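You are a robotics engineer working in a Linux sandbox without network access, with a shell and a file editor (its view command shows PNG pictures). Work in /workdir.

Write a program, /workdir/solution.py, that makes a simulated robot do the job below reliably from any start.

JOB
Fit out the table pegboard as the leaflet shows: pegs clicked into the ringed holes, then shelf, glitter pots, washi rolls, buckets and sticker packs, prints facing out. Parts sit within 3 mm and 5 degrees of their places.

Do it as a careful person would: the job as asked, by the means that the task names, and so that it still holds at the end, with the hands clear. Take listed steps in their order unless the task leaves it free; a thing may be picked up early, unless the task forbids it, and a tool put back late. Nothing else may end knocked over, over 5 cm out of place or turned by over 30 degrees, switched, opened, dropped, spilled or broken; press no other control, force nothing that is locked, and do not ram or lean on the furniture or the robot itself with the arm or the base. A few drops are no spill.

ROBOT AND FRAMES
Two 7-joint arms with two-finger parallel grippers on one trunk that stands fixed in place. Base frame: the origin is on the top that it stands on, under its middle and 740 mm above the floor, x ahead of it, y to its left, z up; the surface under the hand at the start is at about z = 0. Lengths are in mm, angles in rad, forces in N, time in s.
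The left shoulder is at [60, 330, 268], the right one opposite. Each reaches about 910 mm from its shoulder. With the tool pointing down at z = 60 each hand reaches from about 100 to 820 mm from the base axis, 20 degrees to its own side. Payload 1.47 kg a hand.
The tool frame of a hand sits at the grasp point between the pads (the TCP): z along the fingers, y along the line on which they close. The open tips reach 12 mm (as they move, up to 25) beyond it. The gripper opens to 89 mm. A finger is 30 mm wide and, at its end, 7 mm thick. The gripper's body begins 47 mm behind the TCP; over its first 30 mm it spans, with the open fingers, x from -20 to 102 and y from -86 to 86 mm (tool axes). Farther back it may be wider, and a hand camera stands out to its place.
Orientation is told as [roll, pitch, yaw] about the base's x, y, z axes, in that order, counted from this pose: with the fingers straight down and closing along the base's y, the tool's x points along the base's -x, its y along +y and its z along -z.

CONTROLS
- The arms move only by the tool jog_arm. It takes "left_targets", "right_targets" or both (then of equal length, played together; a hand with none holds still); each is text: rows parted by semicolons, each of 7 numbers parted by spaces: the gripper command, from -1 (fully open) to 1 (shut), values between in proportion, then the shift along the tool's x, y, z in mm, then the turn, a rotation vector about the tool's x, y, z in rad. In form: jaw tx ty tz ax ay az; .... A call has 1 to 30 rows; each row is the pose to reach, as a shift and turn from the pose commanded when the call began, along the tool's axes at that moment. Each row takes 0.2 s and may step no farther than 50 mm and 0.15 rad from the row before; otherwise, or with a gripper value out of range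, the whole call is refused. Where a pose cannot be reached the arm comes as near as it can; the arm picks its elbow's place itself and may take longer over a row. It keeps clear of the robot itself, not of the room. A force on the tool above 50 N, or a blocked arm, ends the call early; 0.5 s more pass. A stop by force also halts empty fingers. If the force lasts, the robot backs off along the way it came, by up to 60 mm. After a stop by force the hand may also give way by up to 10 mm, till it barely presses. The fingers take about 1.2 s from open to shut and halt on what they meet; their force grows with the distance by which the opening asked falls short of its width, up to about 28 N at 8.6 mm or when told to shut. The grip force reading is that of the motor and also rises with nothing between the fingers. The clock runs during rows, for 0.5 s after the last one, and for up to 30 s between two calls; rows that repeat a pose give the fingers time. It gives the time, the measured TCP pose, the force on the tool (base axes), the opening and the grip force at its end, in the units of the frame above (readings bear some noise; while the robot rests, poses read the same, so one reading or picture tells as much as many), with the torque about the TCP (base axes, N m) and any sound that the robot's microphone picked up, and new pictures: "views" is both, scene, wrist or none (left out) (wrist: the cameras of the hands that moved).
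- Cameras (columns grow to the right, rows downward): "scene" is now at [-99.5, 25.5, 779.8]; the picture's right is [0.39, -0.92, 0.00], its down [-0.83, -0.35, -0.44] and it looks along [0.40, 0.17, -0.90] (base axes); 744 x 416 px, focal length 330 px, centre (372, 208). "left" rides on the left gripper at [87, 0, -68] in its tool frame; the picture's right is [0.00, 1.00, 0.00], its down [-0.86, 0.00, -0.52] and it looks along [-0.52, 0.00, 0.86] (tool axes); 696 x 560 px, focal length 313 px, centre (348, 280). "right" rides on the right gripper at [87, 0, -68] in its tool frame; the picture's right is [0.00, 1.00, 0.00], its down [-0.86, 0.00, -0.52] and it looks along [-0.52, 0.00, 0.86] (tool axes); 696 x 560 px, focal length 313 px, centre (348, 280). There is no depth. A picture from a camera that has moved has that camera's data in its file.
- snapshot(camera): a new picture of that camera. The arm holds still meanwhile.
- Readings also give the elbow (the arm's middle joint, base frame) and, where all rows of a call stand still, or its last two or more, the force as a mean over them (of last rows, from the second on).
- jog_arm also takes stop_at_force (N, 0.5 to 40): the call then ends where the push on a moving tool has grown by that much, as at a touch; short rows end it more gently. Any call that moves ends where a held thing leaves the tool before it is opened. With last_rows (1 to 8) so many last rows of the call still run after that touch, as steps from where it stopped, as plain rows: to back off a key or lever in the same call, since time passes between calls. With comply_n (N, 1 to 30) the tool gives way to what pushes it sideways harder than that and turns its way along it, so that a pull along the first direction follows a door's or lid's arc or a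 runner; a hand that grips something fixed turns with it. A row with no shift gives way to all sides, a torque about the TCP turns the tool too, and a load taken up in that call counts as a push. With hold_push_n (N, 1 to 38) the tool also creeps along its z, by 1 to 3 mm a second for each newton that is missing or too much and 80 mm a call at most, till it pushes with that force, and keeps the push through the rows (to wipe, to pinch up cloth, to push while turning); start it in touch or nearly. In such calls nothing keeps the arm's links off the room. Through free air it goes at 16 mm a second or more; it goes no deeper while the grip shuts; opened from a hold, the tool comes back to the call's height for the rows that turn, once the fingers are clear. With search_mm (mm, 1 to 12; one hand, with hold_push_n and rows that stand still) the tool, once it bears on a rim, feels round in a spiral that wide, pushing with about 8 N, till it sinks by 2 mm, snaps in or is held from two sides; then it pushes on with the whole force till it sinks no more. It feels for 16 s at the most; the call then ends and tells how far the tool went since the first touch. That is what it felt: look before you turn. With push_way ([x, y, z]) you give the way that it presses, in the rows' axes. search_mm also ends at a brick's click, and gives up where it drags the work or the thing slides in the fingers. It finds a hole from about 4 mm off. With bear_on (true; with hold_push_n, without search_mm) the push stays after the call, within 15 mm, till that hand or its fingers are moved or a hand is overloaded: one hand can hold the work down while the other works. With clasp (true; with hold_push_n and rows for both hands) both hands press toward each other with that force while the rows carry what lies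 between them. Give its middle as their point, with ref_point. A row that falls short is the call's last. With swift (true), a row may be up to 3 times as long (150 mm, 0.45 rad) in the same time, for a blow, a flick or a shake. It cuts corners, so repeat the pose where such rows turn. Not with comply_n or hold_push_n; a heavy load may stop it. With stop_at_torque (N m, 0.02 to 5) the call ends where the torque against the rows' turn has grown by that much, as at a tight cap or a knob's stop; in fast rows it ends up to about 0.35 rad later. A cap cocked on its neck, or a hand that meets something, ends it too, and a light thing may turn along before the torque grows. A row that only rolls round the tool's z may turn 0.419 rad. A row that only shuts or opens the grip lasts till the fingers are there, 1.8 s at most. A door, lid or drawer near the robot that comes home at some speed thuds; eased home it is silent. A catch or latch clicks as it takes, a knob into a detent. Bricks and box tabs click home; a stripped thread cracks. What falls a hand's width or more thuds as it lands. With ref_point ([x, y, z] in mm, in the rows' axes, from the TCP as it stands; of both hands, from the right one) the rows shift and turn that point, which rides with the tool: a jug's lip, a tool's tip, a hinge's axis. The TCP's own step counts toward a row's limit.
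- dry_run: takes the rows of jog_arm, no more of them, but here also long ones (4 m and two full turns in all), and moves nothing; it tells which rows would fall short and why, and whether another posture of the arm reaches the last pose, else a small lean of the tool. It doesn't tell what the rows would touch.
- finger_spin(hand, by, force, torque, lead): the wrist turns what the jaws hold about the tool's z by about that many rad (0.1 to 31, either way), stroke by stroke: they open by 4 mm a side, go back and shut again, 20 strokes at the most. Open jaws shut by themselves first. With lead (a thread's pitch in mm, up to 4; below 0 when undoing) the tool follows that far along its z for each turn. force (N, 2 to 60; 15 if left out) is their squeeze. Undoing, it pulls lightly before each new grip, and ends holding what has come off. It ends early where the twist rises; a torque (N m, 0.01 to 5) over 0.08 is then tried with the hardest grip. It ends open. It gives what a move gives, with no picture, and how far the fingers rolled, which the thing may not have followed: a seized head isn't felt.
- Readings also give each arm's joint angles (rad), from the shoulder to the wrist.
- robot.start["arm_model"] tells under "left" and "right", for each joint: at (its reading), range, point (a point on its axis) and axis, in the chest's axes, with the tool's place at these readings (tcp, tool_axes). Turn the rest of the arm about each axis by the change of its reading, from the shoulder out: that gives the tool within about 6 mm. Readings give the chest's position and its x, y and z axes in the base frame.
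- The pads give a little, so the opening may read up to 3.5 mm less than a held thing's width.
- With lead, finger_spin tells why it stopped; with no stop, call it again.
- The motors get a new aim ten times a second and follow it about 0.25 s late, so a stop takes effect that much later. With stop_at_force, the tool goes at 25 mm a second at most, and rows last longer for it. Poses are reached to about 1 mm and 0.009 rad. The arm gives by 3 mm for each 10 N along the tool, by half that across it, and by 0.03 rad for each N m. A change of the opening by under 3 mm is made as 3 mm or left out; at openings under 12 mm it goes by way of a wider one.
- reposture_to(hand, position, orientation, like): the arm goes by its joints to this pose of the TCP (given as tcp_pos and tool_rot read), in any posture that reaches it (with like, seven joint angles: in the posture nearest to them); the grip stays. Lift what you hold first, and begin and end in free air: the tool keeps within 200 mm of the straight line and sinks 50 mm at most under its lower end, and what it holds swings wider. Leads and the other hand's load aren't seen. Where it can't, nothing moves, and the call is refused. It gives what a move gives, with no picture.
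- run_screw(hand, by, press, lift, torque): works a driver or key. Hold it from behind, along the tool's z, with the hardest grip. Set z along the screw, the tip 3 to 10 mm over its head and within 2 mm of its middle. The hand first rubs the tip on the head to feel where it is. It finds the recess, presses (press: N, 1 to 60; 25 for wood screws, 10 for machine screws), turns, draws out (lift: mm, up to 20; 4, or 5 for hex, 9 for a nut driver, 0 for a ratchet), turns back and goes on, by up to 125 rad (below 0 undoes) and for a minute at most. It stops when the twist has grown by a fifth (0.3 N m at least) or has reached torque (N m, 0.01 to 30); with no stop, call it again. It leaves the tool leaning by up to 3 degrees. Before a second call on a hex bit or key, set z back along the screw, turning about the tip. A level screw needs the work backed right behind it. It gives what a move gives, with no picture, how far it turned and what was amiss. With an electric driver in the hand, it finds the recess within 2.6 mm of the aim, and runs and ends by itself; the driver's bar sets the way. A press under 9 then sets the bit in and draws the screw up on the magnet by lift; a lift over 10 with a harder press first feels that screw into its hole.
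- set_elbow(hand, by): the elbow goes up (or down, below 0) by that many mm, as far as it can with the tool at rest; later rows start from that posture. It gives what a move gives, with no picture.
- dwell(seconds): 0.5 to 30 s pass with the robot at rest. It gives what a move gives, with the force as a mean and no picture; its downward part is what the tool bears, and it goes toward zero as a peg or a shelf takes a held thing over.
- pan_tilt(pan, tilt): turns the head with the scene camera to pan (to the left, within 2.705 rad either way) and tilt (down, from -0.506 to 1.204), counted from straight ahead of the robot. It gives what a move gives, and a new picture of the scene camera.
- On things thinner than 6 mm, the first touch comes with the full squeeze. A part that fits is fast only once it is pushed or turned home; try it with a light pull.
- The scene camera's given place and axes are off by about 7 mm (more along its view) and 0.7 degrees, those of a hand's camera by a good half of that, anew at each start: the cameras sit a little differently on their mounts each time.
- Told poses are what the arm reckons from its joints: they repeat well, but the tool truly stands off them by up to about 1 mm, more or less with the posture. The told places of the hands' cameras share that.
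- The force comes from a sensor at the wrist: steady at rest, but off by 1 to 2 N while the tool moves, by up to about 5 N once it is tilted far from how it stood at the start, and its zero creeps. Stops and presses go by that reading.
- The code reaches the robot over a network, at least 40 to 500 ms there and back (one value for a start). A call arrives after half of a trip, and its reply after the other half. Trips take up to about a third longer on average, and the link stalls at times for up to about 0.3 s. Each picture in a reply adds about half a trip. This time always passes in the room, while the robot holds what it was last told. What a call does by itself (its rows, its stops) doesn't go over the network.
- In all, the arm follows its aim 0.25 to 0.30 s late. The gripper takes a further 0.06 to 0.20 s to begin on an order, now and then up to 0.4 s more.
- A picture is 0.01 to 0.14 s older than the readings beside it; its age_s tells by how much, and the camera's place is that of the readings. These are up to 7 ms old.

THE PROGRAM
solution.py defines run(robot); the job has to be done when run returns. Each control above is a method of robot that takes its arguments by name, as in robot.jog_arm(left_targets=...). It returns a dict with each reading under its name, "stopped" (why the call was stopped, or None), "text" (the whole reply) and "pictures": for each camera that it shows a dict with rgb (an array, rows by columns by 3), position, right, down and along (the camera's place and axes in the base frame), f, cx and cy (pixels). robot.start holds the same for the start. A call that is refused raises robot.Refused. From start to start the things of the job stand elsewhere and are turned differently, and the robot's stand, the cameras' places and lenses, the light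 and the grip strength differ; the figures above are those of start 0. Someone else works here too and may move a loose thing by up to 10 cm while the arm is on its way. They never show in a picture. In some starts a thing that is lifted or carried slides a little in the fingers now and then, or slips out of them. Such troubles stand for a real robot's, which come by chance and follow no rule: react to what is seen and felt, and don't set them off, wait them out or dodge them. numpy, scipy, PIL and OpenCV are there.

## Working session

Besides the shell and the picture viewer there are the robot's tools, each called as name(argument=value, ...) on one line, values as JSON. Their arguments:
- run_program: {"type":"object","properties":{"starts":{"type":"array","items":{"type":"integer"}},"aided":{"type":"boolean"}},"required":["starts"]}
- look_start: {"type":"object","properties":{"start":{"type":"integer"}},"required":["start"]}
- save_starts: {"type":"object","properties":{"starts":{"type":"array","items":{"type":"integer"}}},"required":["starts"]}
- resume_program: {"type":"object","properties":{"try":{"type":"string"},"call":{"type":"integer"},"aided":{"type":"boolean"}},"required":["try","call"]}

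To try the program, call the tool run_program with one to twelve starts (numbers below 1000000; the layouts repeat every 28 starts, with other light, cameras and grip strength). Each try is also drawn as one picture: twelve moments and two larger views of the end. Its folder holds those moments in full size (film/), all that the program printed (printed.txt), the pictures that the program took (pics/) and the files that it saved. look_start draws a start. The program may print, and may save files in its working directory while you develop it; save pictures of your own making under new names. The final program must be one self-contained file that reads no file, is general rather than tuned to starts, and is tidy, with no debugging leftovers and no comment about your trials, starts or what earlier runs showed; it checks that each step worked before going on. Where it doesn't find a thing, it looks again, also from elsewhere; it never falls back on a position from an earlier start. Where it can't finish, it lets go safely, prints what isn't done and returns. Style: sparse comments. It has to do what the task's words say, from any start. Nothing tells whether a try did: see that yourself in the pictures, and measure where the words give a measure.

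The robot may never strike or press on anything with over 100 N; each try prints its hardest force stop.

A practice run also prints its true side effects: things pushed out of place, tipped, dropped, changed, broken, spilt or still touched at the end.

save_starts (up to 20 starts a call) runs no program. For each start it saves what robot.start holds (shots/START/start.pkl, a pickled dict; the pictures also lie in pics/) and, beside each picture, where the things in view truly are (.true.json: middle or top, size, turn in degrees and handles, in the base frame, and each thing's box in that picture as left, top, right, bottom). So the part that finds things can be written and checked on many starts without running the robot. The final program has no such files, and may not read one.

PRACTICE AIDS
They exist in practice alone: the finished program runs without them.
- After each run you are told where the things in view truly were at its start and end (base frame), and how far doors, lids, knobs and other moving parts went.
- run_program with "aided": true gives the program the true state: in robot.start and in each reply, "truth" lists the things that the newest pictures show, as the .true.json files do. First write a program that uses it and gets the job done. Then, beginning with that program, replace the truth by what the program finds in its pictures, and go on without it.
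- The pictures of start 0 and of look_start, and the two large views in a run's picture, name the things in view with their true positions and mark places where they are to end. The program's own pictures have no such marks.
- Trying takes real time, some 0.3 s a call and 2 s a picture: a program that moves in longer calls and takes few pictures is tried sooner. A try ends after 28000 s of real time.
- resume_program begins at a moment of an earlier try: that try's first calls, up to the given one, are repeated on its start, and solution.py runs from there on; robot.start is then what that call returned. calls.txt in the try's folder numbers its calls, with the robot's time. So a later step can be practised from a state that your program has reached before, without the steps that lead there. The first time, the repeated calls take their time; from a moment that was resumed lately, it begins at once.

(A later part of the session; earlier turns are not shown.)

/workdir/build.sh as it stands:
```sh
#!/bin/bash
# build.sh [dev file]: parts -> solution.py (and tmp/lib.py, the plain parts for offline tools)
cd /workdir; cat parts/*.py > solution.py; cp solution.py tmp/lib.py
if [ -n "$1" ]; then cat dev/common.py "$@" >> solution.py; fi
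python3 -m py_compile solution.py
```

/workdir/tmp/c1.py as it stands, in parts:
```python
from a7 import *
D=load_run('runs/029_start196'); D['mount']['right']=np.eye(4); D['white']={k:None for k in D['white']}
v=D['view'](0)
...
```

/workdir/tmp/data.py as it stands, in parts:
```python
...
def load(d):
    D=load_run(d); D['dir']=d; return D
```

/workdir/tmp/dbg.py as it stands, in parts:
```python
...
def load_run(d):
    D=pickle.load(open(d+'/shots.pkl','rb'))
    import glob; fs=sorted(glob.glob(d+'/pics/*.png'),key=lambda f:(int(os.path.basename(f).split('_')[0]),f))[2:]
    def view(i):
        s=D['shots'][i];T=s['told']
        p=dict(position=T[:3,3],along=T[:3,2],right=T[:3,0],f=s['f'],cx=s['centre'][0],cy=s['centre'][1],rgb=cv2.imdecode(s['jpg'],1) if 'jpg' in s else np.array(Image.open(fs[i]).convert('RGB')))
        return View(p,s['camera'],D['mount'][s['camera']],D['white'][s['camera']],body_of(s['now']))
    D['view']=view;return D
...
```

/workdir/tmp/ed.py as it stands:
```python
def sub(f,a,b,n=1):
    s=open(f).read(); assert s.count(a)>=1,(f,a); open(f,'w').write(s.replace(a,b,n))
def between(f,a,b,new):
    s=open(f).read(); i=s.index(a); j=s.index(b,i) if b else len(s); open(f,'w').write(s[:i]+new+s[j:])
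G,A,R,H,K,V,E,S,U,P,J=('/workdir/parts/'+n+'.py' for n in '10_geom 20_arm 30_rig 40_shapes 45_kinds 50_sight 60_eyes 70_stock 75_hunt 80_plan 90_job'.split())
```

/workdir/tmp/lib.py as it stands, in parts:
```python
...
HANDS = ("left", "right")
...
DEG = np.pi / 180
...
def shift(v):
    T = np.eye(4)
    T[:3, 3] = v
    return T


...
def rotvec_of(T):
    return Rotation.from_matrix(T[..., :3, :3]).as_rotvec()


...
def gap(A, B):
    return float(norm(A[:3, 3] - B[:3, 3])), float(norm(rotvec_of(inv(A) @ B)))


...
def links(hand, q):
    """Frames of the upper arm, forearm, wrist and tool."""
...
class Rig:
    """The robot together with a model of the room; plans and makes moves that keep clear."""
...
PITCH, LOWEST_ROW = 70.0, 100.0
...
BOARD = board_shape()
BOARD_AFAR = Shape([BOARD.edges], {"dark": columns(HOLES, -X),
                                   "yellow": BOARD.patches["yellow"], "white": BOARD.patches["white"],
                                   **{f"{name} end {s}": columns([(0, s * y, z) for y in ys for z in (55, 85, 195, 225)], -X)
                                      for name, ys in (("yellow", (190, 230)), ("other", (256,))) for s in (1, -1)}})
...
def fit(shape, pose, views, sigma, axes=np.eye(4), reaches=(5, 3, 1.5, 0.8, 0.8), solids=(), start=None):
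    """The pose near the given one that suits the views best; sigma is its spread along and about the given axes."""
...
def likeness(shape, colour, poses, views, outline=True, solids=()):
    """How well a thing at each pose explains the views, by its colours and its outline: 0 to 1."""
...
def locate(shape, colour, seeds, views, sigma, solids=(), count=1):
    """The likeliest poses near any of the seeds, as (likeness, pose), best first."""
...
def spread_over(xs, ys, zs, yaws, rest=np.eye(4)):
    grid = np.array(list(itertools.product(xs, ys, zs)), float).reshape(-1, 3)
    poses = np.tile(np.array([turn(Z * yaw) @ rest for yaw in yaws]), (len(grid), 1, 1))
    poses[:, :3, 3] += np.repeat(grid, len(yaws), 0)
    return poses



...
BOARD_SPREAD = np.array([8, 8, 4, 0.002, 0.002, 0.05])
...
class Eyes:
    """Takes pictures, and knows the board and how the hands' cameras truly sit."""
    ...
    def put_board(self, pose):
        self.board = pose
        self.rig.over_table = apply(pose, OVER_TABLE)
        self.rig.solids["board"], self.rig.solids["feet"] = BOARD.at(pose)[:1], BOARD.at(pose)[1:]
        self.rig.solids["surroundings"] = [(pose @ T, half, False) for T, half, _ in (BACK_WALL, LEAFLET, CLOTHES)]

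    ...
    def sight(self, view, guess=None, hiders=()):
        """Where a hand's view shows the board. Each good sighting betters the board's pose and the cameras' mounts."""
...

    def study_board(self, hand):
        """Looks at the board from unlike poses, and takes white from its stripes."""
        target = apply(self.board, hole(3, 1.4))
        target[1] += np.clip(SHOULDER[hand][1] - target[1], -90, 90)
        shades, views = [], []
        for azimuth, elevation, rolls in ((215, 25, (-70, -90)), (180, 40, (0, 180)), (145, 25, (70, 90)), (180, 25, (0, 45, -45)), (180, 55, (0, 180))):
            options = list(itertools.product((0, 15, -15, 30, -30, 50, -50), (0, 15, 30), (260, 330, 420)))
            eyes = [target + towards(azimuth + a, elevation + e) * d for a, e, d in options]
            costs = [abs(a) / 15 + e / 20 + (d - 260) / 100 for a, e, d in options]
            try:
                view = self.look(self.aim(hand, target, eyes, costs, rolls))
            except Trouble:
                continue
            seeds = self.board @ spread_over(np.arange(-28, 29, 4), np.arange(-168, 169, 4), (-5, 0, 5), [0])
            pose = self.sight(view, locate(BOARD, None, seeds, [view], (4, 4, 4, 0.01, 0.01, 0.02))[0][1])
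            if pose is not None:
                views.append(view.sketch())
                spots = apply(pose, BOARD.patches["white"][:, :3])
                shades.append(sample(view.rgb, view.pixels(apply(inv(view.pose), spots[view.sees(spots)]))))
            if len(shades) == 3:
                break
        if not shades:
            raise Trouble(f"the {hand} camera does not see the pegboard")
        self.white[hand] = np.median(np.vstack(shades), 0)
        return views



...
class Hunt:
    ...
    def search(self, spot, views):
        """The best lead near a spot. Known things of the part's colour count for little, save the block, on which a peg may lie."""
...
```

View /workdir/tmp/m0.png

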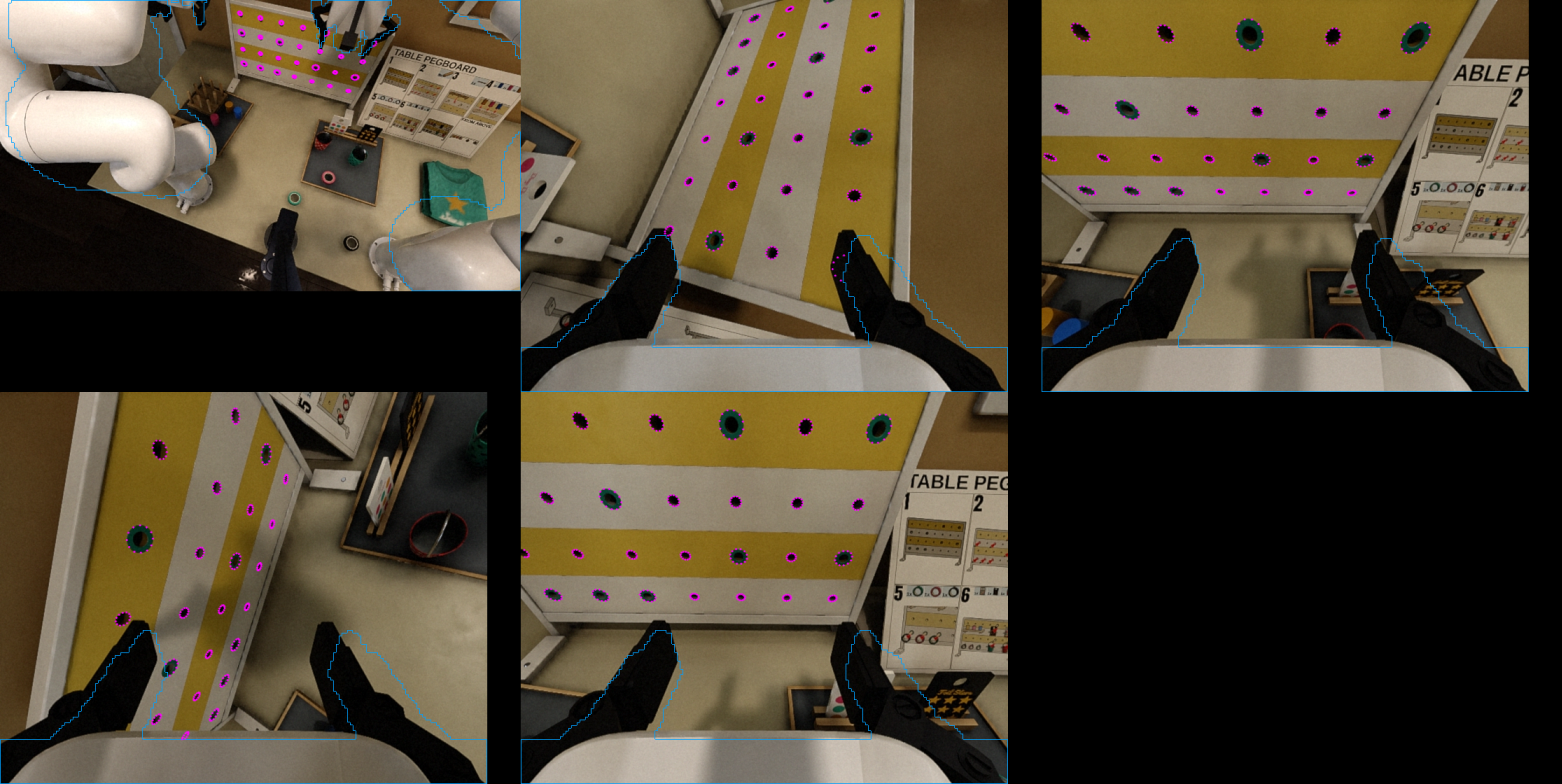

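```bash
cd /workdir && export OMP_NUM_THREADS=1 && cat > tmp/c2.py <<'EOF'
from a7 import *
import sys
def replay(d,verbose=True):
    D=load_run(d); M=D['mount']; final={k:v.copy() for k,v in M.items()}
    for k in M: M[k]=np.eye(4)
    D['white']={k:None for k in D['white']}
    class R: start=D['shots'][0]['now']
    e=Eyes.__new__(Eyes); e.rig=Rig(R); e.mount=M; e.sightings=[]
    seeds = spread_over(np.arange(440, 700, 8), np.arange(-400, 600, 8), [LOWEST_ROW], np.array([-8, 0, 8]) * DEG)
    b=locate(BOARD_AFAR, "yellow", seeds, [D['view'](0)], BOARD_SPREAD)[0][1]; b[2,3]=100; e.put_board(b)
    for i in (1,2,3,4):
        v=D['view'](i)
        seeds = e.board @ spread_over(np.arange(-28, 29, 4), np.arange(-168, 169, 4), (-5, 0, 5), [0])
        l,g=locate(BOARD, None, seeds, [v], (4, 4, 4, 0.01, 0.01, 0.02))[0]
        p=e.sight(v,g)
        print(i,round(l,2),g[:3,3].round(1),None if p is None else p[:3,3].round(1),'board',e.board[:3,3].round(1),M['right'][:3,3].round(1),(rotvec_of(M['right'])/DEG).round(2))
replay('runs/029_start196')
import glob
for d in sorted(glob.glob('runs/02[6789]_start*')):
    try: D=pickle.load(open(d+'/shots.pkl','rb'))
    except Exception: continue
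    print(d[5:],*[f"{D['mount'][h][:3,3].round(1)}{(rotvec_of(D['mount'][h])/DEG).round(1)}" for h in HANDS])
EOF
python tmp/c2.py
```

```text
1 0.68 [579.3  -4.3  89.1] [581.1  -4.6  99.7] board [581.2  -4.7  99.9] [ 7.   0.4 -4.2] [-0.19  0.63 -0.37]
2 0.89 [582.1 127.4  97.2] [618.9  50.5  98. ] board [616.6  49.2 100. ] [ 84.  -28.8  18. ] [-0.1   0.61 -0.43]
3 0.2 [600.4 134.9 107.3] None board [616.6  49.2 100. ] [ 84.  -28.8  18. ] [-0.1   0.61 -0.43]
4 0.92 [617.7  50.9 110. ] [629.4  54.  100.8] board [627.6  53.3 100.1] [ 80.6 -28.8  32.8] [-0.15  0.63 -0.45]
026_start113 [0.2 3.5 8.9][-0.4 -0.1 -0.3] [-0.2  2.2 -2.6][ 0.1 -0.   0.1]
026_start115 [-1.5 -1.   9.3][ 0.1 -0.1  0. ] [ 4.4  4.5 -1.9][-0.4 -0.2  0.3]
026_start118 [2.4 2.1 3.5][-0.  -0.   0.4] [-1.7 -1.1 -3.6][-0.  -0.3  0.3]
026_start119 [ 4.5 -0.1  2.1][-0.1  0.2  0. ] [3.6 0.2 6.5][ 0.2 -0.2 -0.1]
026_start121 [-0.8 -2.5  0.5][ 0.3 -0.3  0.1] [0.5 0.2 8. ][ 0.  -0.2 -0.1]
026_start123 [-1.2 -0.1 -8.2][0.2 0.9 0.4] [ 0.1  0.2 -1.8][-0.  -0.2  0.2]
026_start124 [ 1.3 -1.3 -5.6][-0.   0.1  0.2] [ 0.4 -2.3 -1.9][-0.1 -0.4 -0.2]
026_start126 [ 1.3  0.9 -0.5][ 0.  -0.3 -0.5] [ 2.1 -1.9 -3.5][ 0.5 -0.6 -0.1]
026_start128 [ 0.6 -0.   6.8][ 0.  -0.1  0.5] [-0.4  2.9  4.7][-0.1 -0.1 -0. ]
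026_start133 [-1.4 -0.4 -8. ][ 0.3 -0.  -0.1] [-0.3  1.7 -1.6][-0.1  0.  -0.3]
027_start141 [0.6 2.9 6. ][-0.2 -0.  -0.2] [-3.7  1.  -2.7][ 0.   0.1 -0. ]
027_start144 [-2.1  3.3  1.9][-0.2 -0.1 -0.3] [ 7.3 -2.7  2. ][ 0.1  0.  -0.1]
027_start145 [-4.9  0.4  0.2][ 0.2 -0.1 -0.3] [-3.2  2.2  3.4][0.3 0.1 0.3]
027_start147 [-2.9 -0.3  4.6][0.4 0.  0. ] [ 0.   1.7 10.3][-0.1 -0.2  0.6]
027_start150 [-1.4 -2.1  1.8][-0.3 -0.1 -0.1] [-1.   3.4  0.1][-0.1 -0.2 -0. ]
027_start152 [0.7 1.2 1.4][ 0.2  0.2 -0. ] [-2.6  2.2 -3.7][ 0.1 -0.2  0.1]
027_start155 [-3.  -5.6  2.6][-0.1  0.2 -0.2] [-1.2 -0.2 -6.7][ 0.2 -0.2 -0.2]
027_start158 [ 1.2 -4.8  6.1][-0.4 -0.  -0.3] [-5.4 -6.2 -0.6][-0.3 -0.1  0.2]
027_start161 [-2.1  0.9 -2.8][ 0.1 -0.2  0.1] [ 4.  -1.7  2.2][-0.2  0.1 -0.1]
027_start165 [0.1 3.9 0.5][0.4 0.  0.4] [ 0.9  1.8 -1.3][-0.3  0.   0.2]
028_start169 [-0.6  4.1 -2.4][-0.2 -0.   0.2] [-2.8 -0.3 -0.6][0.2 0.2 0.5]
028_start171 [ 1.5 -1.6  2.1][-0.3  0.3  0.3] [1.1 2.6 7.2][-0.1  0.4  0.1]
028_start174 [-0.4 -1.3  4.9][-0.1  0.1 -0.2] [ 1.  -2.2 -1.6][ 0.2 -0.3 -0.5]
028_start182 [ 0.7  3.1 -6.2][ 0.1 -0.1  0.2] [ 3.6 -1.4 -8.2][ 0.1 -0.2 -0.1]
028_start185 [ 0.2  0.6 -2.4][ 0.  -0.1  0.2] [-4.1 -1.7  3.5][ 0.1  0.3 -0.3]
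028_start188 [ 1.3 -2.1  5.9][ 0.3  0.1 -0.2] [-1.4 -1.9  0. ][-0.4 -0.2  0. ]
028_start190 [-6.1 -2.1 -5.1][-0.2  0.2  0.1] [4.5 1.1 2.7][0.2 0.4 0.4]
028_start193 [ 6.9 -4.4  4.7][-0.  -0.1 -0.1] [-0.9  0.5 -5.7][-0.  -0.1 -0.1]
028_start194 [1.4 3.3 3. ][0.  0.6 0.1] [ 3.5  2.8 -0.3][ 0.   0.2 -0. ]
028_start195 [-0.9 -0.5  2.9][-0.4 -0.  -0.2] [5.  3.2 4.1][ 0.1 -0.2 -0. ]
029_start196 [0. 0. 0.][0. 0. 0.] [ 80.6 -28.8  32.8][-0.1  0.6 -0.4]
029_start198 [-1.1 -4.8 -1.1][ 0.2 -0.1  0.3] [-5.4  2.4  1.4][-0.1 -0.  -0.5]
029_start200 [-0.   3.5  1.6][ 0.3 -0.1 -0. ] [-2.6  0.7  3.9][0.3 0.4 0.1]
029_start201 [ 4.5 -2.3 -1.4][0.3 0.4 0.2] [ 0.8 -1.7  0.5][ 0.3 -0.3  0.1]
029_start203 [ 1.5  0.6 -0.1][0.1 0.2 0.2] [1.8 2.3 1.9][0.2 0.  0.2]
029_start204 [ 0.4 -3.6  5.7][-0.3 -0.2 -0.4] [ 1.4 -2.6 -4.7][-0.1 -0.3  0.1]
029_start205 [ 1.6 -2.5  3.8][-0.3 -0.1  0.2] [-2.6  1.9  0.5][0.5 0.3 0.2]
029_start206 [ 1.9 -3.1 -1.2][ 0.5  0.5 -0.4] [ 0.5 -4.5 -6.5][-0.4 -0.  -0.2]
029_start207 [-1.5  4.7 -7.4][-0.1 -0.  -0.1] [-2.   1.3 -0.9][-0.4 -0.1 -0.2]
029_start208 [ 1.7 -4.   2.4][0.1 0.4 0. ] [ 0.3 -1.9 -0.8][ 0.2 -0.7  0.1]
```

```bash
cd /workdir/tmp && cat > e.py <<'EOF'
from ed import *
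sub(E,'''            seeds = self.board @ spread_over(np.arange(-28, 29, 4), np.arange(-168, 169, 4), (-5, 0, 5), [0])
            pose = self.sight(view, locate(BOARD, None, seeds, [view], (4, 4, 4, 0.01, 0.01, 0.02))[0][1])
            if pose is not None:
''','''            likely, pose = self.pin_board(view)
            if gap(pose, self.board)[0] > PITCH / 2 and self.sightings:
                if len(self.sightings) > 1 or likely < 0.6:
                    continue
                self.sightings = []
            pose = self.sight(view, pose)
            if pose is not None:
''')
sub(E,'''    def study_board(self, hand):''','''    def pin_board(self, view):
        """(likeness, pose) of the board in a close view; the rings tell which column is which."""
        seeds = self.board @ spread_over(np.arange(-32, 33, 4), np.arange(-168, 169, 4), np.arange(-15, 16, 5), [0])
        pose = locate(BOARD, None, seeds, [view], (4, 4, 4, 0.01, 0.01, 0.02))[0][1]
        poses = np.array([fit(BOARD, pose @ shift(n * PITCH * Y), [view], (3, 3, 3, 0.01, 0.01, 0.01)) for n in range(-3, 4)])
        scores = likeness(BOARD, None, poses, [view])
        return scores.max(), poses[scores.argmax()]

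    def study_board(self, hand):''')
EOF
python e.py && cd .. && ./build.sh dev/j.py && export OMP_NUM_THREADS=1 && cat > tmp/c2.py <<'EOF'
from a7 import *
import glob
for d in sorted(glob.glob('runs/02[89]_start*')):
    D=load_run(d); M=D['mount']; true=shift((575,130,100)) if '196' in d else D['board']
    for k in M: M[k]=np.eye(4)
    D['white']={k:None for k in D['white']}
    class R: start=D['shots'][0]['now']
    e=Eyes.__new__(Eyes); e.rig=Rig(R); e.mount=M; e.sightings=[]
    seeds = spread_over(np.arange(440, 700, 8), np.arange(-400, 600, 8), [LOWEST_ROW], np.array([-8, 0, 8]) * DEG)
    l,b=locate(BOARD_AFAR, "yellow", seeds, [D['view'](0)], BOARD_SPREAD)[0]; b[2,3]=100; e.put_board(b)
    o=f'{d[5:]} scene {l:.2f} {(b-true)[:2,3].round()}'
    for i in (1,2,3):
        l,g=e.pin_board(D['view'](i)); o+=f' | {l:.2f} {(g-true)[:3,3].round()}'
    print(o,flush=True)
EOF
timeout 550 python tmp/c2.py
```

```text
028_start169 scene 0.66 [  0. -10.] | 0.89 [ 2. -1.  0.] | 0.90 [-2. -1. -2.] | 0.91 [-0.  2. -3.]
028_start171 scene 0.59 [ 1. 17.] | 0.89 [-8. -1.  1.] | 0.85 [1. 3. 9.] | 0.84 [ 1. -4.  8.]
028_start174 scene 0.54 [-3.  6.] | 0.83 [ 5. -2.  1.] | 0.92 [3. 2. 2.] | 0.90 [ 2.  2. -1.]
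028_start182 scene 0.68 [13. -4.] | 0.84 [ 5.  1. -8.] | 0.91 [ 9. -3. -2.] | 0.87 [9. 1. 0.]
028_start185 scene 0.56 [-7. 11.] | 0.90 [-2. -2.  4.] | 0.91 [-2.  4.  4.] | 0.81 [-5.  1.  1.]
028_start188 scene 0.56 [-15.  -1.] | 0.90 [0. 0. 3.] | 0.91 [-1.  2.  0.] | 0.90 [-1.  1. -2.]
028_start190 scene 0.59 [-16. -14.] | 0.88 [-4. -3. -6.] | 0.89 [ 0. -8.  0.] | 0.86 [-6.  6.  0.]
028_start193 scene 0.68 [-7. -8.] | 0.76 [ 5.  3. -3.] | 0.91 [ 4.  3. -2.] | 0.83 [ 2.  0. -5.]
028_start194 scene 0.72 [ 1. -6.] | 0.83 [-3.  0. -5.] | 0.91 [-1. -5. -3.] | 0.89 [ 2. -3.  4.]
028_start195 scene 0.69 [-2. -4.] | 0.84 [-5.  1.  0.] | 0.90 [-5. -4. -0.] | 0.90 [-4. -2.  5.]
029_start196 scene 0.62 [-12.  -4.] | 0.86 [  5.   6. -11.] | 0.89 [11.  8. -4.] | 0.81 [15.  0. -3.]
029_start198 scene 0.54 [13. -1.] | 0.85 [2. 4. 5.] | 0.91 [-4.  7. -3.] | 0.88 [-5.  0. -5.]
029_start200 scene 0.48 [-3. -6.] | 0.83 [-1. -2.  3.] | 0.91 [-1.  2.  2.] | 0.90 [-2.  3.  1.]
029_start201 scene 0.64 [ 9. -3.] | 0.88 [ 2. -3. -1.] | 0.90 [-3. -1. -3.] | 0.82 [-2.  3. -1.]
029_start203 scene 0.56 [-4.  6.] | 0.82 [-3. -2. -3.] | 0.91 [-2. -3. -1.] | 0.89 [-1. -1.  3.]
029_start204 scene 0.63 [ -0. -12.] | 0.88 [ 5. -1. -3.] | 0.91 [5. 0. 0.] | 0.76 [ 0.  3. -4.]
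029_start205 scene 0.61 [-9. -8.] | 0.89 [ 1. -1.  0.] | 0.91 [1. 1. 0.] | 0.83 [-2.  1.  0.]
029_start206 scene 0.68 [ 9. -9.] | 0.88 [ 5.  0. -2.] | 0.91 [7. 1. 1.] | 0.72 [ 3.  6. -4.]
029_start207 scene 0.53 [ 0. -2.] | 0.89 [-1.  4.  2.] | 0.91 [-2.  3. -3.] | 0.79 [ 1. -4. -2.]
029_start208 scene 0.53 [5. 6.] | 0.89 [ 4. -2.  3.] | 0.83 [-2. -4. -3.] | 0.83 [-4.  1. -3.]
```

```bash
cd /workdir && for s in 205 207 208 204 203; do echo "== $s"; grep '>>>' runs/029_start$s/log.txt | grep -E -A40 'pick shelf' | grep -E 'measure|check (shelf|.* pot)|peck|feel|trouble|mend' | head -14 | cut -c5-190; done
```

```text
== 205
  measure v33l,34r L0.52 slide [-1.5 -0.   0.2  0.1 -0.4 -0.3] arm [0. 0. 0.] w 53.9 est-true [ 1.6 -1.7  0.3] yaw -60 tilt 90
  measure v35r,36l L0.81 slide [-0.7  0.2  1.8 -0.3 -0.3 -0.4] arm [ 0.5 -0.6 -0.1] w 15.2 est-true [1.1 0.2 0.1] yaw -90 tilt 0
  check shelf v37r,38l True L0.79 done True off [-0.6  0.1 -0.7  0.1 -0.1 -0.1] est-true [ 1.4 -0.1  0.1] yaw -90 tilt 1
  measure v41l,42r L0.62 slide [-2.2  0.2  1.5 -0.1 -0.1  0. ] arm [ 0.2 -0.2 -0.1] w 29.4 est-true [ 2.6 -1.1 -0.5] yaw -140 tilt 0
  peck 1 [ 0.4  0.4 -0.9] [-0.2  1.   0.6]
  check gold pot v43l,44r True L0.47 done True off [-1.5  0.8 -1.1 -0.3 -0.2 -0. ] est-true [ 1.1 -0.5 -0.3] yaw -141 tilt 1
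  measure v47l,48r L0.78 slide [-1.7  0.2  0.8 -0.1 -1.2  0.1] arm [ 0.5 -0.1  0.1] w 30.1 est-true [ 1.6 -0.5  0.9] yaw -147 tilt 0
  peck 1 [ 0.2 -0.3  0.2] [-0.4  1.4  0.8]
  check pink pot v49l,50r True L0.46 done True off [-0.7  0.3 -0.7 -0.4 -0.7 -0. ] est-true [ 0.8 -0.1  0.5] yaw -145 tilt 2
  measure v53l,54r L0.72 slide [-2.   0.3  1.5 -0.1  0.5  0. ] arm [-0.2 -0.4 -0.3] w 30.1 est-true [ 2.8 -0.6 -0.1] yaw 76 tilt 1
  peck 1 [ 0.3 -0.2 -1.3] [0.  1.2 1.4]
  check blue pot v55l,56r True L0.54 done True off [-1.5  0.5 -0.7 -0.  -0.4  0. ] est-true [1.4 0.1 0.4] yaw 76 tilt 2
  measure v59l,60r L0.66 slide [ 1.2 -0.2 -3.3  0.2  0.7  0. ] arm [0. 0. 0.] w 42.5 est-true [1.6 0.4 0.9] yaw -91 tilt 89
  measure v65l,66r L0.62 slide [-1.1  0.3  1.2  0.  -0.1 -0. ] arm [ 0.3 -0.1  0.4] w 44.0 est-true [ 0.7 -0.7 -0.2] yaw -90 tilt 90
== 207
  measure v31l,32r L0.63 slide [-1.7  0.2  1.5  0.  -0.1  0. ] arm [0. 0. 0.] w 54.1 est-true [ 1.5  1.5 -0.4] yaw -180 tilt 0
  measure v33r,34l L0.74 slide [-4.  -0.1  0.4  0.3 -0.4 -0.2] arm [0. 0. 0.] w 14.7 est-true [-0.8  1.5 -0.5] yaw 90 tilt 1
  check shelf v35r,36l True L0.79 done True off [-0.4 -1.3 -0.5 -0.1 -0.2 -0.3] est-true [-1.4  0.7  0.1] yaw 90 tilt 0
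  measure v39l,40r L0.65 slide [ 0.8 -0.2 -0.4 -0.1 -0.6 -0. ] arm [0. 0. 0.] w 29.7 est-true [-0.6  0.3  0.8] yaw -74 tilt 0
  peck 1 [ 0.1  0.  -0.3] [-0.7 -0.1  1.3]
  check gold pot v41l,42r True L0.51 done True off [-0.6  0.3 -0.5 -0.5 -0.1 -0. ] est-true [-1.9  0.8  0.2] yaw -73 tilt 1
  measure v45l,46r L0.69 slide [-0.7  0.4  0.8  0.  -0.1 -0. ] arm [ 0.2 -0.4  0.3] w 29.9 est-true [ 1.6  0.9 -1.2] yaw -126 tilt 0
  peck 1 [ 0.1  0.4 -1.2] [-0.9 -0.5  1.3]
  check pink pot v47l,48r True L0.49 done True off [-2.2  1.1 -0.5  0.2 -0.5  0. ] est-true [-1.2  1.  -0.2] yaw -126 tilt 2
  measure v51l,52r L0.74 slide [-1.9  0.2  1.1 -0.  -0.2  0. ] arm [ 0.2 -0.3  0.4] w 29.9 est-true [ 0.6  0.6 -0.4] yaw -171 tilt 1
  peck 1 [ 0.4  0.5 -1. ] [-1.2 -0.1  0.9]
  check blue pot v53l,54r True L0.54 done True off [-1.7  1.1 -0.4  0.4  0.   0. ] est-true [-1.6  0.9  0.4] yaw -172 tilt 2
  measure v57l,58r L0.66 slide [-0.7  0.1  0.5  0.   0.6  0. ] arm [ 0.2 -0.2  0.6] w 42.3 est-true [-0.8  0.9  0.5] yaw -90 tilt 90
  measure v63l,64r L0.63 slide [ 0.4  0.1 -0.9  0.1 -0.3 -0. ] arm [ 0.1 -0.1  0.5] w 43.9 est-true [-1.   0.5 -0.3] yaw -91 tilt 90
== 208
  feel stopped #256 None [0.9 2.9 4.1] [0.1 0.3 0.1]
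  !trouble the fingers missed it fail
  measure v33l,34r L0.88 slide [-0.1  0.3  0.4 -0.4  0.1 -0.4] arm [0. 0. 0.] w 54.0 est-true [-0.2 -0.7 -0.3] yaw 180 tilt 1
  measure v35r,36l L0.83 slide [-2.2 -0.4 -0.2 -0.2 -0.2 -0.1] arm [ 0.  -0.7 -0.3] w 14.8 est-true [-0.6 -0.6 -0.4] yaw 90 tilt 0
  check shelf v37r,38l True L0.82 done True off [-0.8 -0.2 -0.5  0.1  0.5 -0.2] est-true [ 0.1 -0.6 -0. ] yaw 90 tilt 0
  measure v41l,42r L0.58 slide [ 0.7  0.4  0.2 -0.  -0.1 -0. ] arm [0. 0. 0.] w 30.0 est-true [ 0.5 -0.1 -0.3] yaw 157 tilt 1
  peck 1 [-0.2 -0.  -0.2] [0.  0.1 0.9]
  check gold pot v43l,44r True L0.47 done True off [-0.3  0.3 -0.7 -0.1 -1.  -0. ] est-true [ 0.4  0.  -0.2] yaw 157 tilt 1
  measure v47l,48r L0.74 slide [-1.3  0.   0.3  0.  -1.2 -0. ] arm [-0.1  0.5  0.1] w 29.5 est-true [ 0.4 -0.3 -0.2] yaw -2 tilt 0
  peck 1 [0.  0.2 0.6] [0.2 0.  0.9]
  check pink pot v49l,50r True L0.51 done True off [-1.9 -0.4 -0.3 -0.1 -1.1  0. ] est-true [-0.3 -0.6 -0.2] yaw -1 tilt 1
  measure v53l,54r L0.75 slide [-2.2  0.2  0.5  0.1  0.1 -0. ] arm [-0.2  0.3  0.1] w 29.5 est-true [ 1.  -0.4 -0.8] yaw 33 tilt 0
  peck 1 [ 0.5 -0.1 -0.4] [0.3 0.1 0.6]
  check blue pot v55l,56r True L0.53 done True off [-1.7 -0.7 -0.   0.2  0.1 -0. ] est-true [-0.6 -1.   0.7] yaw 33 tilt 2
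== 204
  measure v31l,32r L0.82 slide [ 0.2  0.1  0.3  0.2 -0.  -0.1] arm [0. 0. 0.] w 54.0 est-true [-1.   0.9  0.3] yaw 0 tilt 0
  measure v33r,34l L0.84 slide [-4.8 -0.2  0.9  0.3 -2.8 -0. ] arm [0. 0. 0.] w 14.8 est-true [-0.7  0.5 -0.3] yaw -87 tilt 1
  check shelf v35r,36l True L0.76 done True off [-0.8 -0.5 -0.7 -0.2  0.   0.4] est-true [-0.9  0.3 -0. ] yaw -90 tilt 0
  measure v39l,40r L0.64 slide [-1.7  0.2  0.5 -0.  -0.1  0. ] arm [-0.2 -0.1  0.4] w 29.5 est-true [ 1.3 -0.  -0.3] yaw 113 tilt 0
  peck 1 [-0.1  0.5 -0.7] [ 0.  -0.4  0.2]
  check gold pot v41l,42r True L0.45 done True off [-2.6  1.1 -0.6  0.  -1.   0. ] est-true [-1.3  0.3 -0.2] yaw 111 tilt 2
  measure v45l,46r L0.76 slide [-1.1  0.5 -0.6  0.  -0.3 -0. ] arm [ 0.  -0.2  0.2] w 30.1 est-true [-0.1  0.7  0.2] yaw 141 tilt 0
  peck 1 [ 0.4  0.1 -0. ] [ 0.  -0.5  0.1]
  check pink pot v47l,48r True L0.47 done True off [-1.4  0.5 -0.5 -0.  -1.2  0. ] est-true [-2.1  0.9  0.6] yaw 143 tilt 2
  measure v51l,52r L0.73 slide [-0.7  0.3 -1.1 -0.2 -3.   0.1] arm [ 0.  -0.1  0. ] w 30.1 est-true [-0.7  0.9  0.7] yaw -145 tilt 1
  peck 1 [0.  0.  1.3] [-0.2 -0.7  0.5]
  check blue pot v53l,54r True L0.52 done True off [-1.5  0.1 -0.6 -0.3 -0.6  0. ] est-true [-1.   0.4  0.3] yaw -143 tilt 2
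  measure v57l,58r L0.70 slide [ 0.5 -0.2 -0.   0.3  0.4 -0.1] arm [ 0.3 -0.5 -0.1] w 42.8 est-true [-1.5 -0.1  0.5] yaw -89 tilt 90
  measure v63l,64r L0.64 slide [ 0.5 -0.1 -0.1  0.1 -0.3  0. ] arm [ 0.  -0.3  0.2] w 43.6 est-true [-1.2  0.   0.8] yaw 90 tilt 89
== 203
  measure v33l,34r L0.66 slide [-0.5  0.8 -0.3  0.7  0.5 -0.1] arm [0. 0. 0.] w 54.1 est-true [-1.6 -0.4  0.8] yaw 150 tilt 1
  measure v35l,36r L0.82 slide [-0.6  0.3 -1.7 -0.2  0.2 -0.2] arm [0.2 0.1 0. ] w 14.8 est-true [-0.9  0.4 -0.5] yaw -90 tilt 0
  check shelf v37l,38r True L0.78 done False off [-2.4  0.6 -1.  -0.2  0.2 -0. ] est-true [-2.9  0.7 -0.3] yaw -90 tilt 1
mend shelf t677 #272 left cost 1.1 g35
  check shelf v39l,40r True L0.76 done False off [-2.2  1.  -1.  -0.1 -0.4  0.1] est-true [-2.8  1.1 -0.3] yaw -90 tilt 1
  measure v41l,42r L0.67 slide [ 0.1  0.4  0.4  0.1 -0.2 -0.6] arm [-0.  -0.2  0.2] w 14.8 est-true [-2.7  0.3 -0.1] yaw -90 tilt 1
  check shelf v43l,44r True L0.72 done True off [-1.  -0.2 -0.9 -0.2  0.  -0.1] est-true [-2.5 -0.1 -0.2] yaw -90 tilt 1
  measure v47r,48l L0.56 slide [-0.2  0.7  0.9 -0.  -0.3 -0. ] arm [0. 0. 0.] w 29.1 est-true [-2.3  0.1 -0.5] yaw 123 tilt 0
  peck 1 [-0.1  0.3 -0.7] [-0.9 -0.3  1. ]
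  check gold pot v49r,50l True L0.38 done True off [ 0.6 -0.4  0.2 -0.1 -0.8  0. ] est-true [-1.8 -0.1  0.4] yaw 123 tilt 1
  measure v53r,54l L0.61 slide [ 1.3 -1.   0.8  0.2  0.2 -0.1] arm [-0.2 -0.3  0.2] w 29.9 est-true [ 1.7 -0.1 -0. ] yaw 78 tilt 0
  peck 1 [-0.8  0.8 -0.5] [-0.9 -0.6  1.4]
  check pink pot v55r,56l True L0.55 done True off [-2.6  1.1 -0.3  0.7 -0.2  0. ] est-true [-0.3 -0.1 -0.1] yaw 78 tilt 1
  !trouble the fingers missed it fail
```

```bash
cd /workdir && export OMP_NUM_THREADS=1 && cat > tmp/c3.py <<'EOF'
from a7 import *
import glob
for d in sorted(glob.glob('runs/029_start*'))[1:]:
    D=load_run(d); last={}; o=[]
    for i,s in enumerate(D['shots']):
        for t in s['truth'] or []:
            if ('shelf' in t['name'] or 'glitter' in t['name']) and t['centre'][2]>235 and abs(t['centre'][0]-D['board'][0,3]+32)<8:
                c=(t['centre'][0],t['yaw'] if 'shelf' in t['name'] else '',t['tilt'])
                if last.get(t['name'])!=c: o.append(f"{i}:{t['name'][:4]} {c[0]} {c[1]} t{c[2]}")
                last[t['name']]=c
    print(d[-3:],'board',D['board'][:3,3].round(1),' | '.join(o)[:700])
print(s['truth'][0])
EOF
python tmp/c3.py; cat tmp/a6.py | head -30
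```

```text
198 board [573.9 -69.6 100. ] 48:pot  543.0 90.0 t0 | 54:pot  542.0 90.0 t1 | 54:gold 542.0  t1 | 60:pot  542.0 90.0 t2 | 60:gold 542.0  t2 | 60:pink 542.0  t2 | 66:blue 542.0  t2
200 board [ 575.4 -169.2  100.4] 93:pot  543.0 -90.0 t1 | 99:gold 543.0  t1 | 105:pot  543.0 -90.0 t2 | 105:gold 543.0  t2 | 105:pink 544.0  t2 | 111:pot  544.0 -90.0 t2 | 111:blue 542.0  t2
201 board [574.7 129.3 100. ] 39:pot  543.0 -90.0 t0 | 45:pot  543.0 -90.0 t1 | 45:gold 543.0  t1 | 51:pink 543.0  t1 | 57:pot  543.0 -90.0 t2 | 57:gold 543.0  t2 | 57:pink 543.0  t2 | 57:blue 543.0  t2
203 board [ 524.3 -119.9  100.4] 37:pot  493.0 -90.0 t1 | 41:pot  494.0 -90.0 t1 | 49:gold 494.0  t1 | 55:pot  493.0 -91.0 t1 | 55:gold 493.0  t1 | 55:pink 491.0  t1 | 69:pot  492.0 -91.0 t2 | 69:gold 493.0  t2 | 69:pink 491.0  t2 | 69:blue 490.0  t2
204 board [574.  230.9 100.2] 35:pot  542.0 -90.0 t0 | 41:pot  542.0 -89.0 t2 | 41:gold 540.0  t2 | 47:pot  541.0 -89.0 t2 | 47:pink 541.0  t2 | 53:pot  541.0 -90.0 t2 | 53:pink 540.0  t2 | 53:blue 540.0  t2
205 board [576.2 329.6 100.5] 37:pot  542.0 -90.0 t1 | 43:gold 541.0  t1 | 49:pot  542.0 -90.0 t2 | 49:gold 541.0  t2 | 49:pink 541.0  t2 | 55:pot  541.0 -90.0 t2 | 55:pink 540.0  t2 | 55:blue 539.0  t2
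206 board [574.9 230.5 100.3] 41:pot  543.0 -90.0 t1 | 47:pot  543.0 -90.0 t2 | 47:gold 543.0  t2 | 53:pink 542.0  t2 | 59:blue 542.0  t2
207 board [574.1 231.1 100.2] 35:pot  543.0 90.0 t0 | 41:pot  543.0 90.0 t1 | 41:gold 543.0  t1 | 47:pot  541.0 89.0 t2 | 47:gold 542.0  t2 | 47:pink 540.0  t2 | 53:blue 539.0  t2
208 board [575.2 129.5  99.9] 37:pot  542.0 90.0 t0 | 43:pot  542.0 90.0 t1 | 43:gold 542.0  t1 | 49:pot  541.0 89.0 t1 | 49:gold 541.0  t1 | 49:pink 540.0  t1 | 55:pot  541.0 89.0 t2 | 55:gold 541.0  t2 | 55:pink 540.0  t2 | 55:blue 539.0  t2
{'name': 'pot shelf', 'centre': [541.0, 270.0, 248.0], 'size': [190.0, 54.0, 23.0], 'yaw': 89.0, 'tilt': 2, 'foot_top_z': [236.0, 261.0]}
from st import *
import re,glob,sys,pickle
KEY={'shelf':'shelf','black roll':'black dotted','pink roll':'pink dotted','teal roll':'teal dotted','teal bucket':'teal mini','red bucket':'red mini','star pack':'star sticker','dot pack':'dot sticker'}
GX={'shelf':543,'roll':542.5,'bucket':530.7,'pack':545.3}
out=[]
for d in sorted(glob.glob(f'runs/{sys.argv[1]}_start*')):
    D=pickle.load(open(d+'/shots.pkl','rb')); S=D['shots']; face=575 if D['board'][0,3]>550 else 525
    calls={}
    for l in open(d+'/log.txt'):
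        m=re.search(r' ([lr]):(\[.*?\]) F(\[.*?\]) w([\d.-]+) q(\[.*?\])',l) if l[0]=='#' else None
        if m: calls[int(l.split()[0][1:])]=(m[1],np.array(eval(m[2])),np.array(eval(m[3])),float(m[4]),np.array(eval(m[5])),l)
    marks=[(i,m) for i,s in enumerate(S) for m in s.get('marks',[]) if m['views'][0]==i and m['name'] in KEY and m['what'] in('measure','check')]
    for (i,a),(j,b) in zip(marks,marks[1:]):
        if a['what']=='measure' and b['what']=='check' and a['name']==b['name']:
            h=S[i]['camera']; t=lambda n:np.array([x for x in S[n]['truth'] if KEY[a['name']] in x['name']][0]['centre'])
            w=S[i]['now'][h+'_opening']; cs=[c for c in calls if S[i]['call']<c<S[j]['call'] and calls[c][0]==h[0]]
            rel=[c for c in cs if calls[c][3]>w+5]
            if not rel: continue
            last=max(c for c in cs if c<rel[0]); p0=np.array(S[i]['now'][h+'_tcp_pos'])
            rigid=t(i)+calls[last][1]-p0; gx=GX[a['name'].split()[-1]]-575+face
            z=links(h,calls[last][4])[3][:3,2]
            out.append((a['name'].split()[-1],f"{d[-3:]} {a['name'][:8]:8} {h[0]} toolz {z.round(2)} est-true {(a['pose'][0,3]-t(i)[0]):.1f} rigid-goal {rigid[0]-gx:.1f} final-rigid {(t(j)-rigid).round(1)} final {t(j)[0]-gx:.1f} F{calls[last][2]} {'STOP' if 'stopped' in calls[last][5] else ''}"))
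for k,l in sorted(out,key=lambda o:o[0]):
    if k in sys.argv[2:]: print(l)
```

```bash
cd /workdir && export OMP_NUM_THREADS=1 && cat > tmp/c4.py <<'EOF'
from st import *
import re,glob,sys,pickle
rows=[];fin=[]
for d in sorted(glob.glob('runs/02[89]_start*')):
    D=pickle.load(open(d+'/shots.pkl','rb')); S=D['shots']; face=575 if D['board'][0,3]>550 else 525
    calls={}
    for l in open(d+'/log.txt'):
        m=re.search(r' ([lr]):(\[.*?\]) F(\[.*?\]) w([\d.-]+) q(\[.*?\])',l) if l[0]=='#' else None
        if m: calls[int(l.split()[0][1:])]=(m[1],np.array(eval(m[2])),np.array(eval(m[3])),float(m[4]),np.array(eval(m[5])),l)
    marks=[(i,m) for i,s in enumerate(S) for m in s.get('marks',[]) if m['views'][0]==i and 'pot' in m['name'] and m['what'] in('measure','check')]
    for (i,a),(j,b) in zip(marks,marks[1:]):
        if a['what']=='measure' and b['what']=='check' and a['name']==b['name']:
            h=S[i]['camera']; T=lambda n,k:[x for x in S[n]['truth'] if k in x['name']][0]; t=lambda n,k:np.array(T(n,k)['centre']); key=a['name'].split()[0]+' glitter'
            w=S[i]['now'][h+'_opening']; cs=[c for c in calls if S[i]['call']<c<S[j]['call'] and calls[c][0]==h[0]]
            rel=[c for c in cs if calls[c][3]>w+5]
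            if not rel: continue
            last=max(c for c in cs if c<rel[0]); rigid=t(i,key)+calls[last][1]-np.array(S[i]['now'][h+'_tcp_pos'])
            dy={'gold':60,'pink':0,'blue':-60}[key[:4]]
            sh=t(i,'shelf'); z=links(h,calls[last][4])[3][:3,2]
            rows.append([*(rigid-sh-(0,dy,0))[:2],*(t(j,key)-t(j,'shelf')-(0,dy,0))[:2],*(t(j,'shelf')-sh)[:2],z[0],z[1],dy,*(a['pose']-a['prior'])[:2,3]])
    tr=S[-1]['truth'] or []
    g=lambda k:[x['centre'][0]-face+575 for x in tr if k in x['name'] and x['centre'][2]>80]
    fin.append((d[-3:],g('shelf'),g('glitter'),g('roll'),g('bucket'),g('pack')))
R=np.array(rows); R=R[abs(R[:,:6]).max(1)<6]
print(len(R),'cols: rigid-recess xy | final pot-recess xy | shelf moved xy | toolz xy | dy | measured shift xy'); print(R.mean(0),R.std(0))
for dy in (60,0,-60): print(dy,R[R[:,8]==dy].mean(0))
print(np.corrcoef(R[:,0],R[:,9])[0,1],np.polyfit(R[:,9],R[:,0],1),np.corrcoef(R[:,1],R[:,10])[0,1],np.polyfit(R[:,10],R[:,1],1))
for k,n in enumerate(('shelf','pots','rolls','buckets','packs')):
    v=np.array([x for f in fin for x in f[k+1]]); v=v[abs(v-np.median(v))<8]; print(n,len(v),v.mean().round(2),v.std().round(2),v.min(),v.max())
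EOF
python tmp/c4.py
```

```text
58 cols: rigid-recess xy | final pot-recess xy | shelf moved xy | toolz xy | dy | measured shift xy
[-0.68  0.04 -0.6  -0.02 -0.24  0.03  0.46 -0.03 -2.07  0.92  0.03] [ 1.15  0.83  0.85  0.8   0.6   0.26  0.09  0.1  48.52  0.88  0.43]
60 [-0.52  0.21 -0.22  0.11 -0.28  0.    0.42 -0.04 60.    0.82 -0.05]
0 [-0.75 -0.08 -0.55 -0.25 -0.45  0.1   0.47 -0.    0.    1.1   0.2 ]
-60 [ -0.77   0.02  -1.     0.1    0.     0.     0.48  -0.05 -60.     0.84  -0.06]
-0.08362189863890618 [-0.11 -0.58] -0.04634274088332627 [-0.09  0.05]
shelf 18 541.89 1.29 538.0 544.0
pots 54 541.3 1.49 536.0 544.0
rolls 54 542.59 0.95 541.0 545.0
buckets 36 531.03 0.69 529.0 532.0
packs 35 545.69 0.75 544.0 547.0
```

```bash
cd /workdir && export OMP_NUM_THREADS=1 && cat > tmp/c5.py <<'EOF'
from st import *
import glob,pickle
for d in sorted(glob.glob('runs/02[89]_start*')):
    D=pickle.load(open(d+'/shots.pkl','rb')); face=575 if D['board'][0,3]>550 else 525
    st=[D['states'][k] for k in sorted(D['states'])]
    if not st: continue
    print(d[-3:],' '.join(f"{s['board'][0,3]-face:+.1f}/{rotvec_of(s['board'])[2]/DEG:+.2f}" for s in st[::5][:11]))
EOF
python tmp/c5.py; grep '>>>' runs/029_start203/log.txt | grep -E -A60 'pick shelf' | cut -c5-170 | sed -n '14,45p'
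```

```text
169 +0.7/+0.07 +0.8/+0.07 +0.5/+0.04 +0.5/+0.03 +0.5/+0.04 +0.4/+0.04 +0.2/+0.04 +0.2/+0.04 +0.1/+0.05 +0.2/+0.05 +0.1/+0.05
171 +1.3/+0.05 +0.7/+0.04 +0.4/+0.02 +0.4/+0.02 +0.4/+0.02 +0.5/+0.00 +0.6/-0.00 +0.6/+0.00 +0.7/+0.00
174 +0.8/+0.04 +0.2/+0.06 +0.4/+0.05 +0.5/+0.04 +0.5/+0.04 +0.5/+0.04 +0.4/+0.04 +0.5/+0.04 +0.5/+0.03 +0.4/+0.03 +0.4/+0.04
182 +0.5/+0.07 +0.2/+0.08 +0.3/+0.10 +0.2/+0.10 +0.2/+0.11 -0.1/+0.09 -0.2/+0.10 -0.2/+0.10 -0.3/+0.09 -0.4/+0.08 -0.4/+0.08
185 -1.4/-0.05 -0.9/-0.05 -0.7/-0.04 -0.7/-0.04 -0.7/-0.03 -0.6/-0.01 -0.9/-0.01 -1.1/-0.00 -1.1/-0.02 -1.2/-0.02
188 +1.1/+0.03 +1.0/+0.03 +0.9/+0.02 +0.8/+0.02 +0.8/+0.01 +1.0/+0.03 +1.0/+0.03 +1.1/+0.03 +1.1/+0.03
190 +1.2/+0.03 +0.9/+0.06 +0.7/+0.05 +0.7/+0.05 +0.8/+0.04 +1.2/+0.03 +1.1/+0.03 +1.2/+0.03 +1.1/+0.02
193 +1.4/+0.00 +0.9/+0.00 +0.9/-0.03 +0.8/-0.02 +0.7/-0.03 +0.5/-0.02 +0.5/-0.02 +0.4/-0.02 +0.4/-0.02 +0.4/-0.02
194 -0.6/-0.01 -0.5/+0.01 -0.2/+0.03 -0.3/+0.03 -0.2/+0.03 -0.2/+0.02 -0.2/+0.02 -0.2/+0.02
195 +0.9/-0.06 +1.6/-0.07 +1.2/-0.13 +0.9/-0.10 +1.0/-0.09 +0.8/-0.09 +0.8/-0.09 +0.8/-0.08 +1.0/-0.08 +1.0/-0.07
198 -2.3/-0.05 -2.2/-0.04 -1.5/-0.01 -1.2/-0.03 -1.1/-0.03 -1.2/-0.04 -1.0/-0.04 -1.1/-0.03 -1.1/-0.03 -1.1/-0.02
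200 +0.5/+0.05 +0.5/+0.05 +0.4/+0.03 +0.5/+0.03 +0.5/+0.02 +0.5/+0.02 +0.6/+0.01 +0.4/+0.01 +0.3/+0.03 +0.3/+0.03 +0.4/+0.04
201 -0.7/-0.10 -0.5/-0.12 -0.4/-0.07 -0.2/-0.07 -0.2/-0.07 -0.2/-0.03 -0.3/-0.01 -0.5/-0.01 -0.4/-0.01
203 -0.5/+0.04 -0.4/+0.02 -0.3/+0.01 -0.4/+0.01 -0.4/+0.02 -0.5/+0.01 -0.5/+0.03 -0.5/+0.03 -0.6/+0.04
204 -1.0/+0.04 -0.9/+0.04 -0.9/+0.05 -1.0/+0.05 -1.0/+0.06 -1.0/+0.08 -1.1/+0.07 -1.1/+0.06 -1.1/+0.06 -1.0/+0.06
205 +1.7/+0.08 +1.5/+0.10 +1.3/+0.07 +1.3/+0.07 +1.1/+0.06 +1.4/+0.04 +1.4/+0.04 +1.5/+0.06 +1.3/+0.04
206 +0.8/+0.13 +0.1/+0.12 +0.4/+0.09 +0.2/+0.08 +0.2/+0.08 +0.0/+0.09 -0.1/+0.09 -0.1/+0.09 -0.1/+0.09
207 -1.1/+0.04 -0.7/+0.06 -0.7/+0.08 -0.8/+0.07 -0.8/+0.09 -0.8/+0.06 -0.8/+0.06 -0.9/+0.05 -0.9/+0.06
208 +0.2/+0.04 +0.2/+0.04 -0.0/+0.02 -0.0/+0.03 -0.0/+0.03 +0.0/+0.03 +0.2/+0.02 +0.1/+0.02 +0.1/+0.02
 place t772 #321 cost 1.2
  measure v47r,48l L0.56 slide [-0.2  0.7  0.9 -0.  -0.3 -0. ] arm [0. 0. 0.] w 29.1 est-true [-2.3  0.1 -0.5] yaw 123 tilt 0
  peck 1 [-0.1  0.3 -0.7] [-0.9 -0.3  1. ]
  check gold pot v49r,50l True L0.38 done True off [ 0.6 -0.4  0.2 -0.1 -0.8  0. ] est-true [-1.8 -0.1  0.4] yaw 123 tilt 1
pick pink pot t805 #339 right cost 2.3 g2
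  confirm v51r,52r True L0.71 moved [-0.7 -0.3  0. ] est-true [-2.  -0.8  0.1] yaw -26 tilt 0
 place t835 #353 cost 1.5
  measure v53r,54l L0.61 slide [ 1.3 -1.   0.8  0.2  0.2 -0.1] arm [-0.2 -0.3  0.2] w 29.9 est-true [ 1.7 -0.1 -0. ] yaw 78 tilt 0
  peck 1 [-0.8  0.8 -0.5] [-0.9 -0.6  1.4]
  check pink pot v55r,56l True L0.55 done True off [-2.6  1.1 -0.3  0.7 -0.2  0. ] est-true [-0.3 -0.1 -0.1] yaw 78 tilt 1
pick blue pot t869 #371 right cost 2.7 g2
  confirm v57r,58r True L0.72 moved [0.4 0.1 0. ] est-true [-0.9 -0.   0.1] yaw 14 tilt 0
  !trouble the fingers missed it fail
pick blue pot t901 #387 right cost 2.5 g2
  confirm v59r,60r False L0.08 moved [0. 0. 0.] est-true [61.1 61.   0.1] yaw 15 tilt 0
  SEEK blue pot #395 fallen False near [247.13  84.99  28.13]
   search [246.  84.] v61l,62l 0.77 [185.  24.  28.] est-true [-0.9 -0.2  0.1] yaw 15 tilt 0
   search [182.  28.] v61l,62l 0.77 [185.  24.  28.] est-true [-1.  -0.2 -0. ] yaw 15 tilt 0
   search [185.  24.] v63l,64l 0.79 [185.  24.  28.] est-true [-0.5 -0.2 -0.3] yaw 15 tilt 0
   verify 0.79 [185.6  23.6  28.   -0.   -0.  116.9]
   hunt cpu 10 t 59 found True
  !trouble it was not where it had been pick
pick blue pot t975 #417 left cost 3.2 g0
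  confirm v65l,66l True L0.75 moved [-0.4  0.5  0. ] est-true [-0.8  0.1  0. ] yaw 15 tilt 0
 place t1001 #432 cost 2.0
  !trouble no place to look from look
  measure v67l,68r L0.75 slide [-0.3 -0.1 -0.1  0.1 -1.1 -0.1] arm [ 0.2 -0.1  0.1] w 29.9 est-true [0.1 0.6 0.5] yaw -163 tilt 0
  peck 1 [ 0.1 -0.5  0.6] [ 0.3 -1.3  0.5]
  check blue pot v69l,70r True L0.49 done True off [-2.4 -1.2 -0.2  0.1 -0.4  0. ] est-true [-1.2 -0.4 -0.3] yaw -164 tilt 2
pick black roll t1050 #460 right cost 7.6 g1
  confirm v71r,72r False L0.44 moved [0. 0. 0.] est-true [-1.  -1.7 -0.7] yaw 157 tilt 0
  SEEK black roll #473 fallen False near [ 211.   -398.73   13.31]
```

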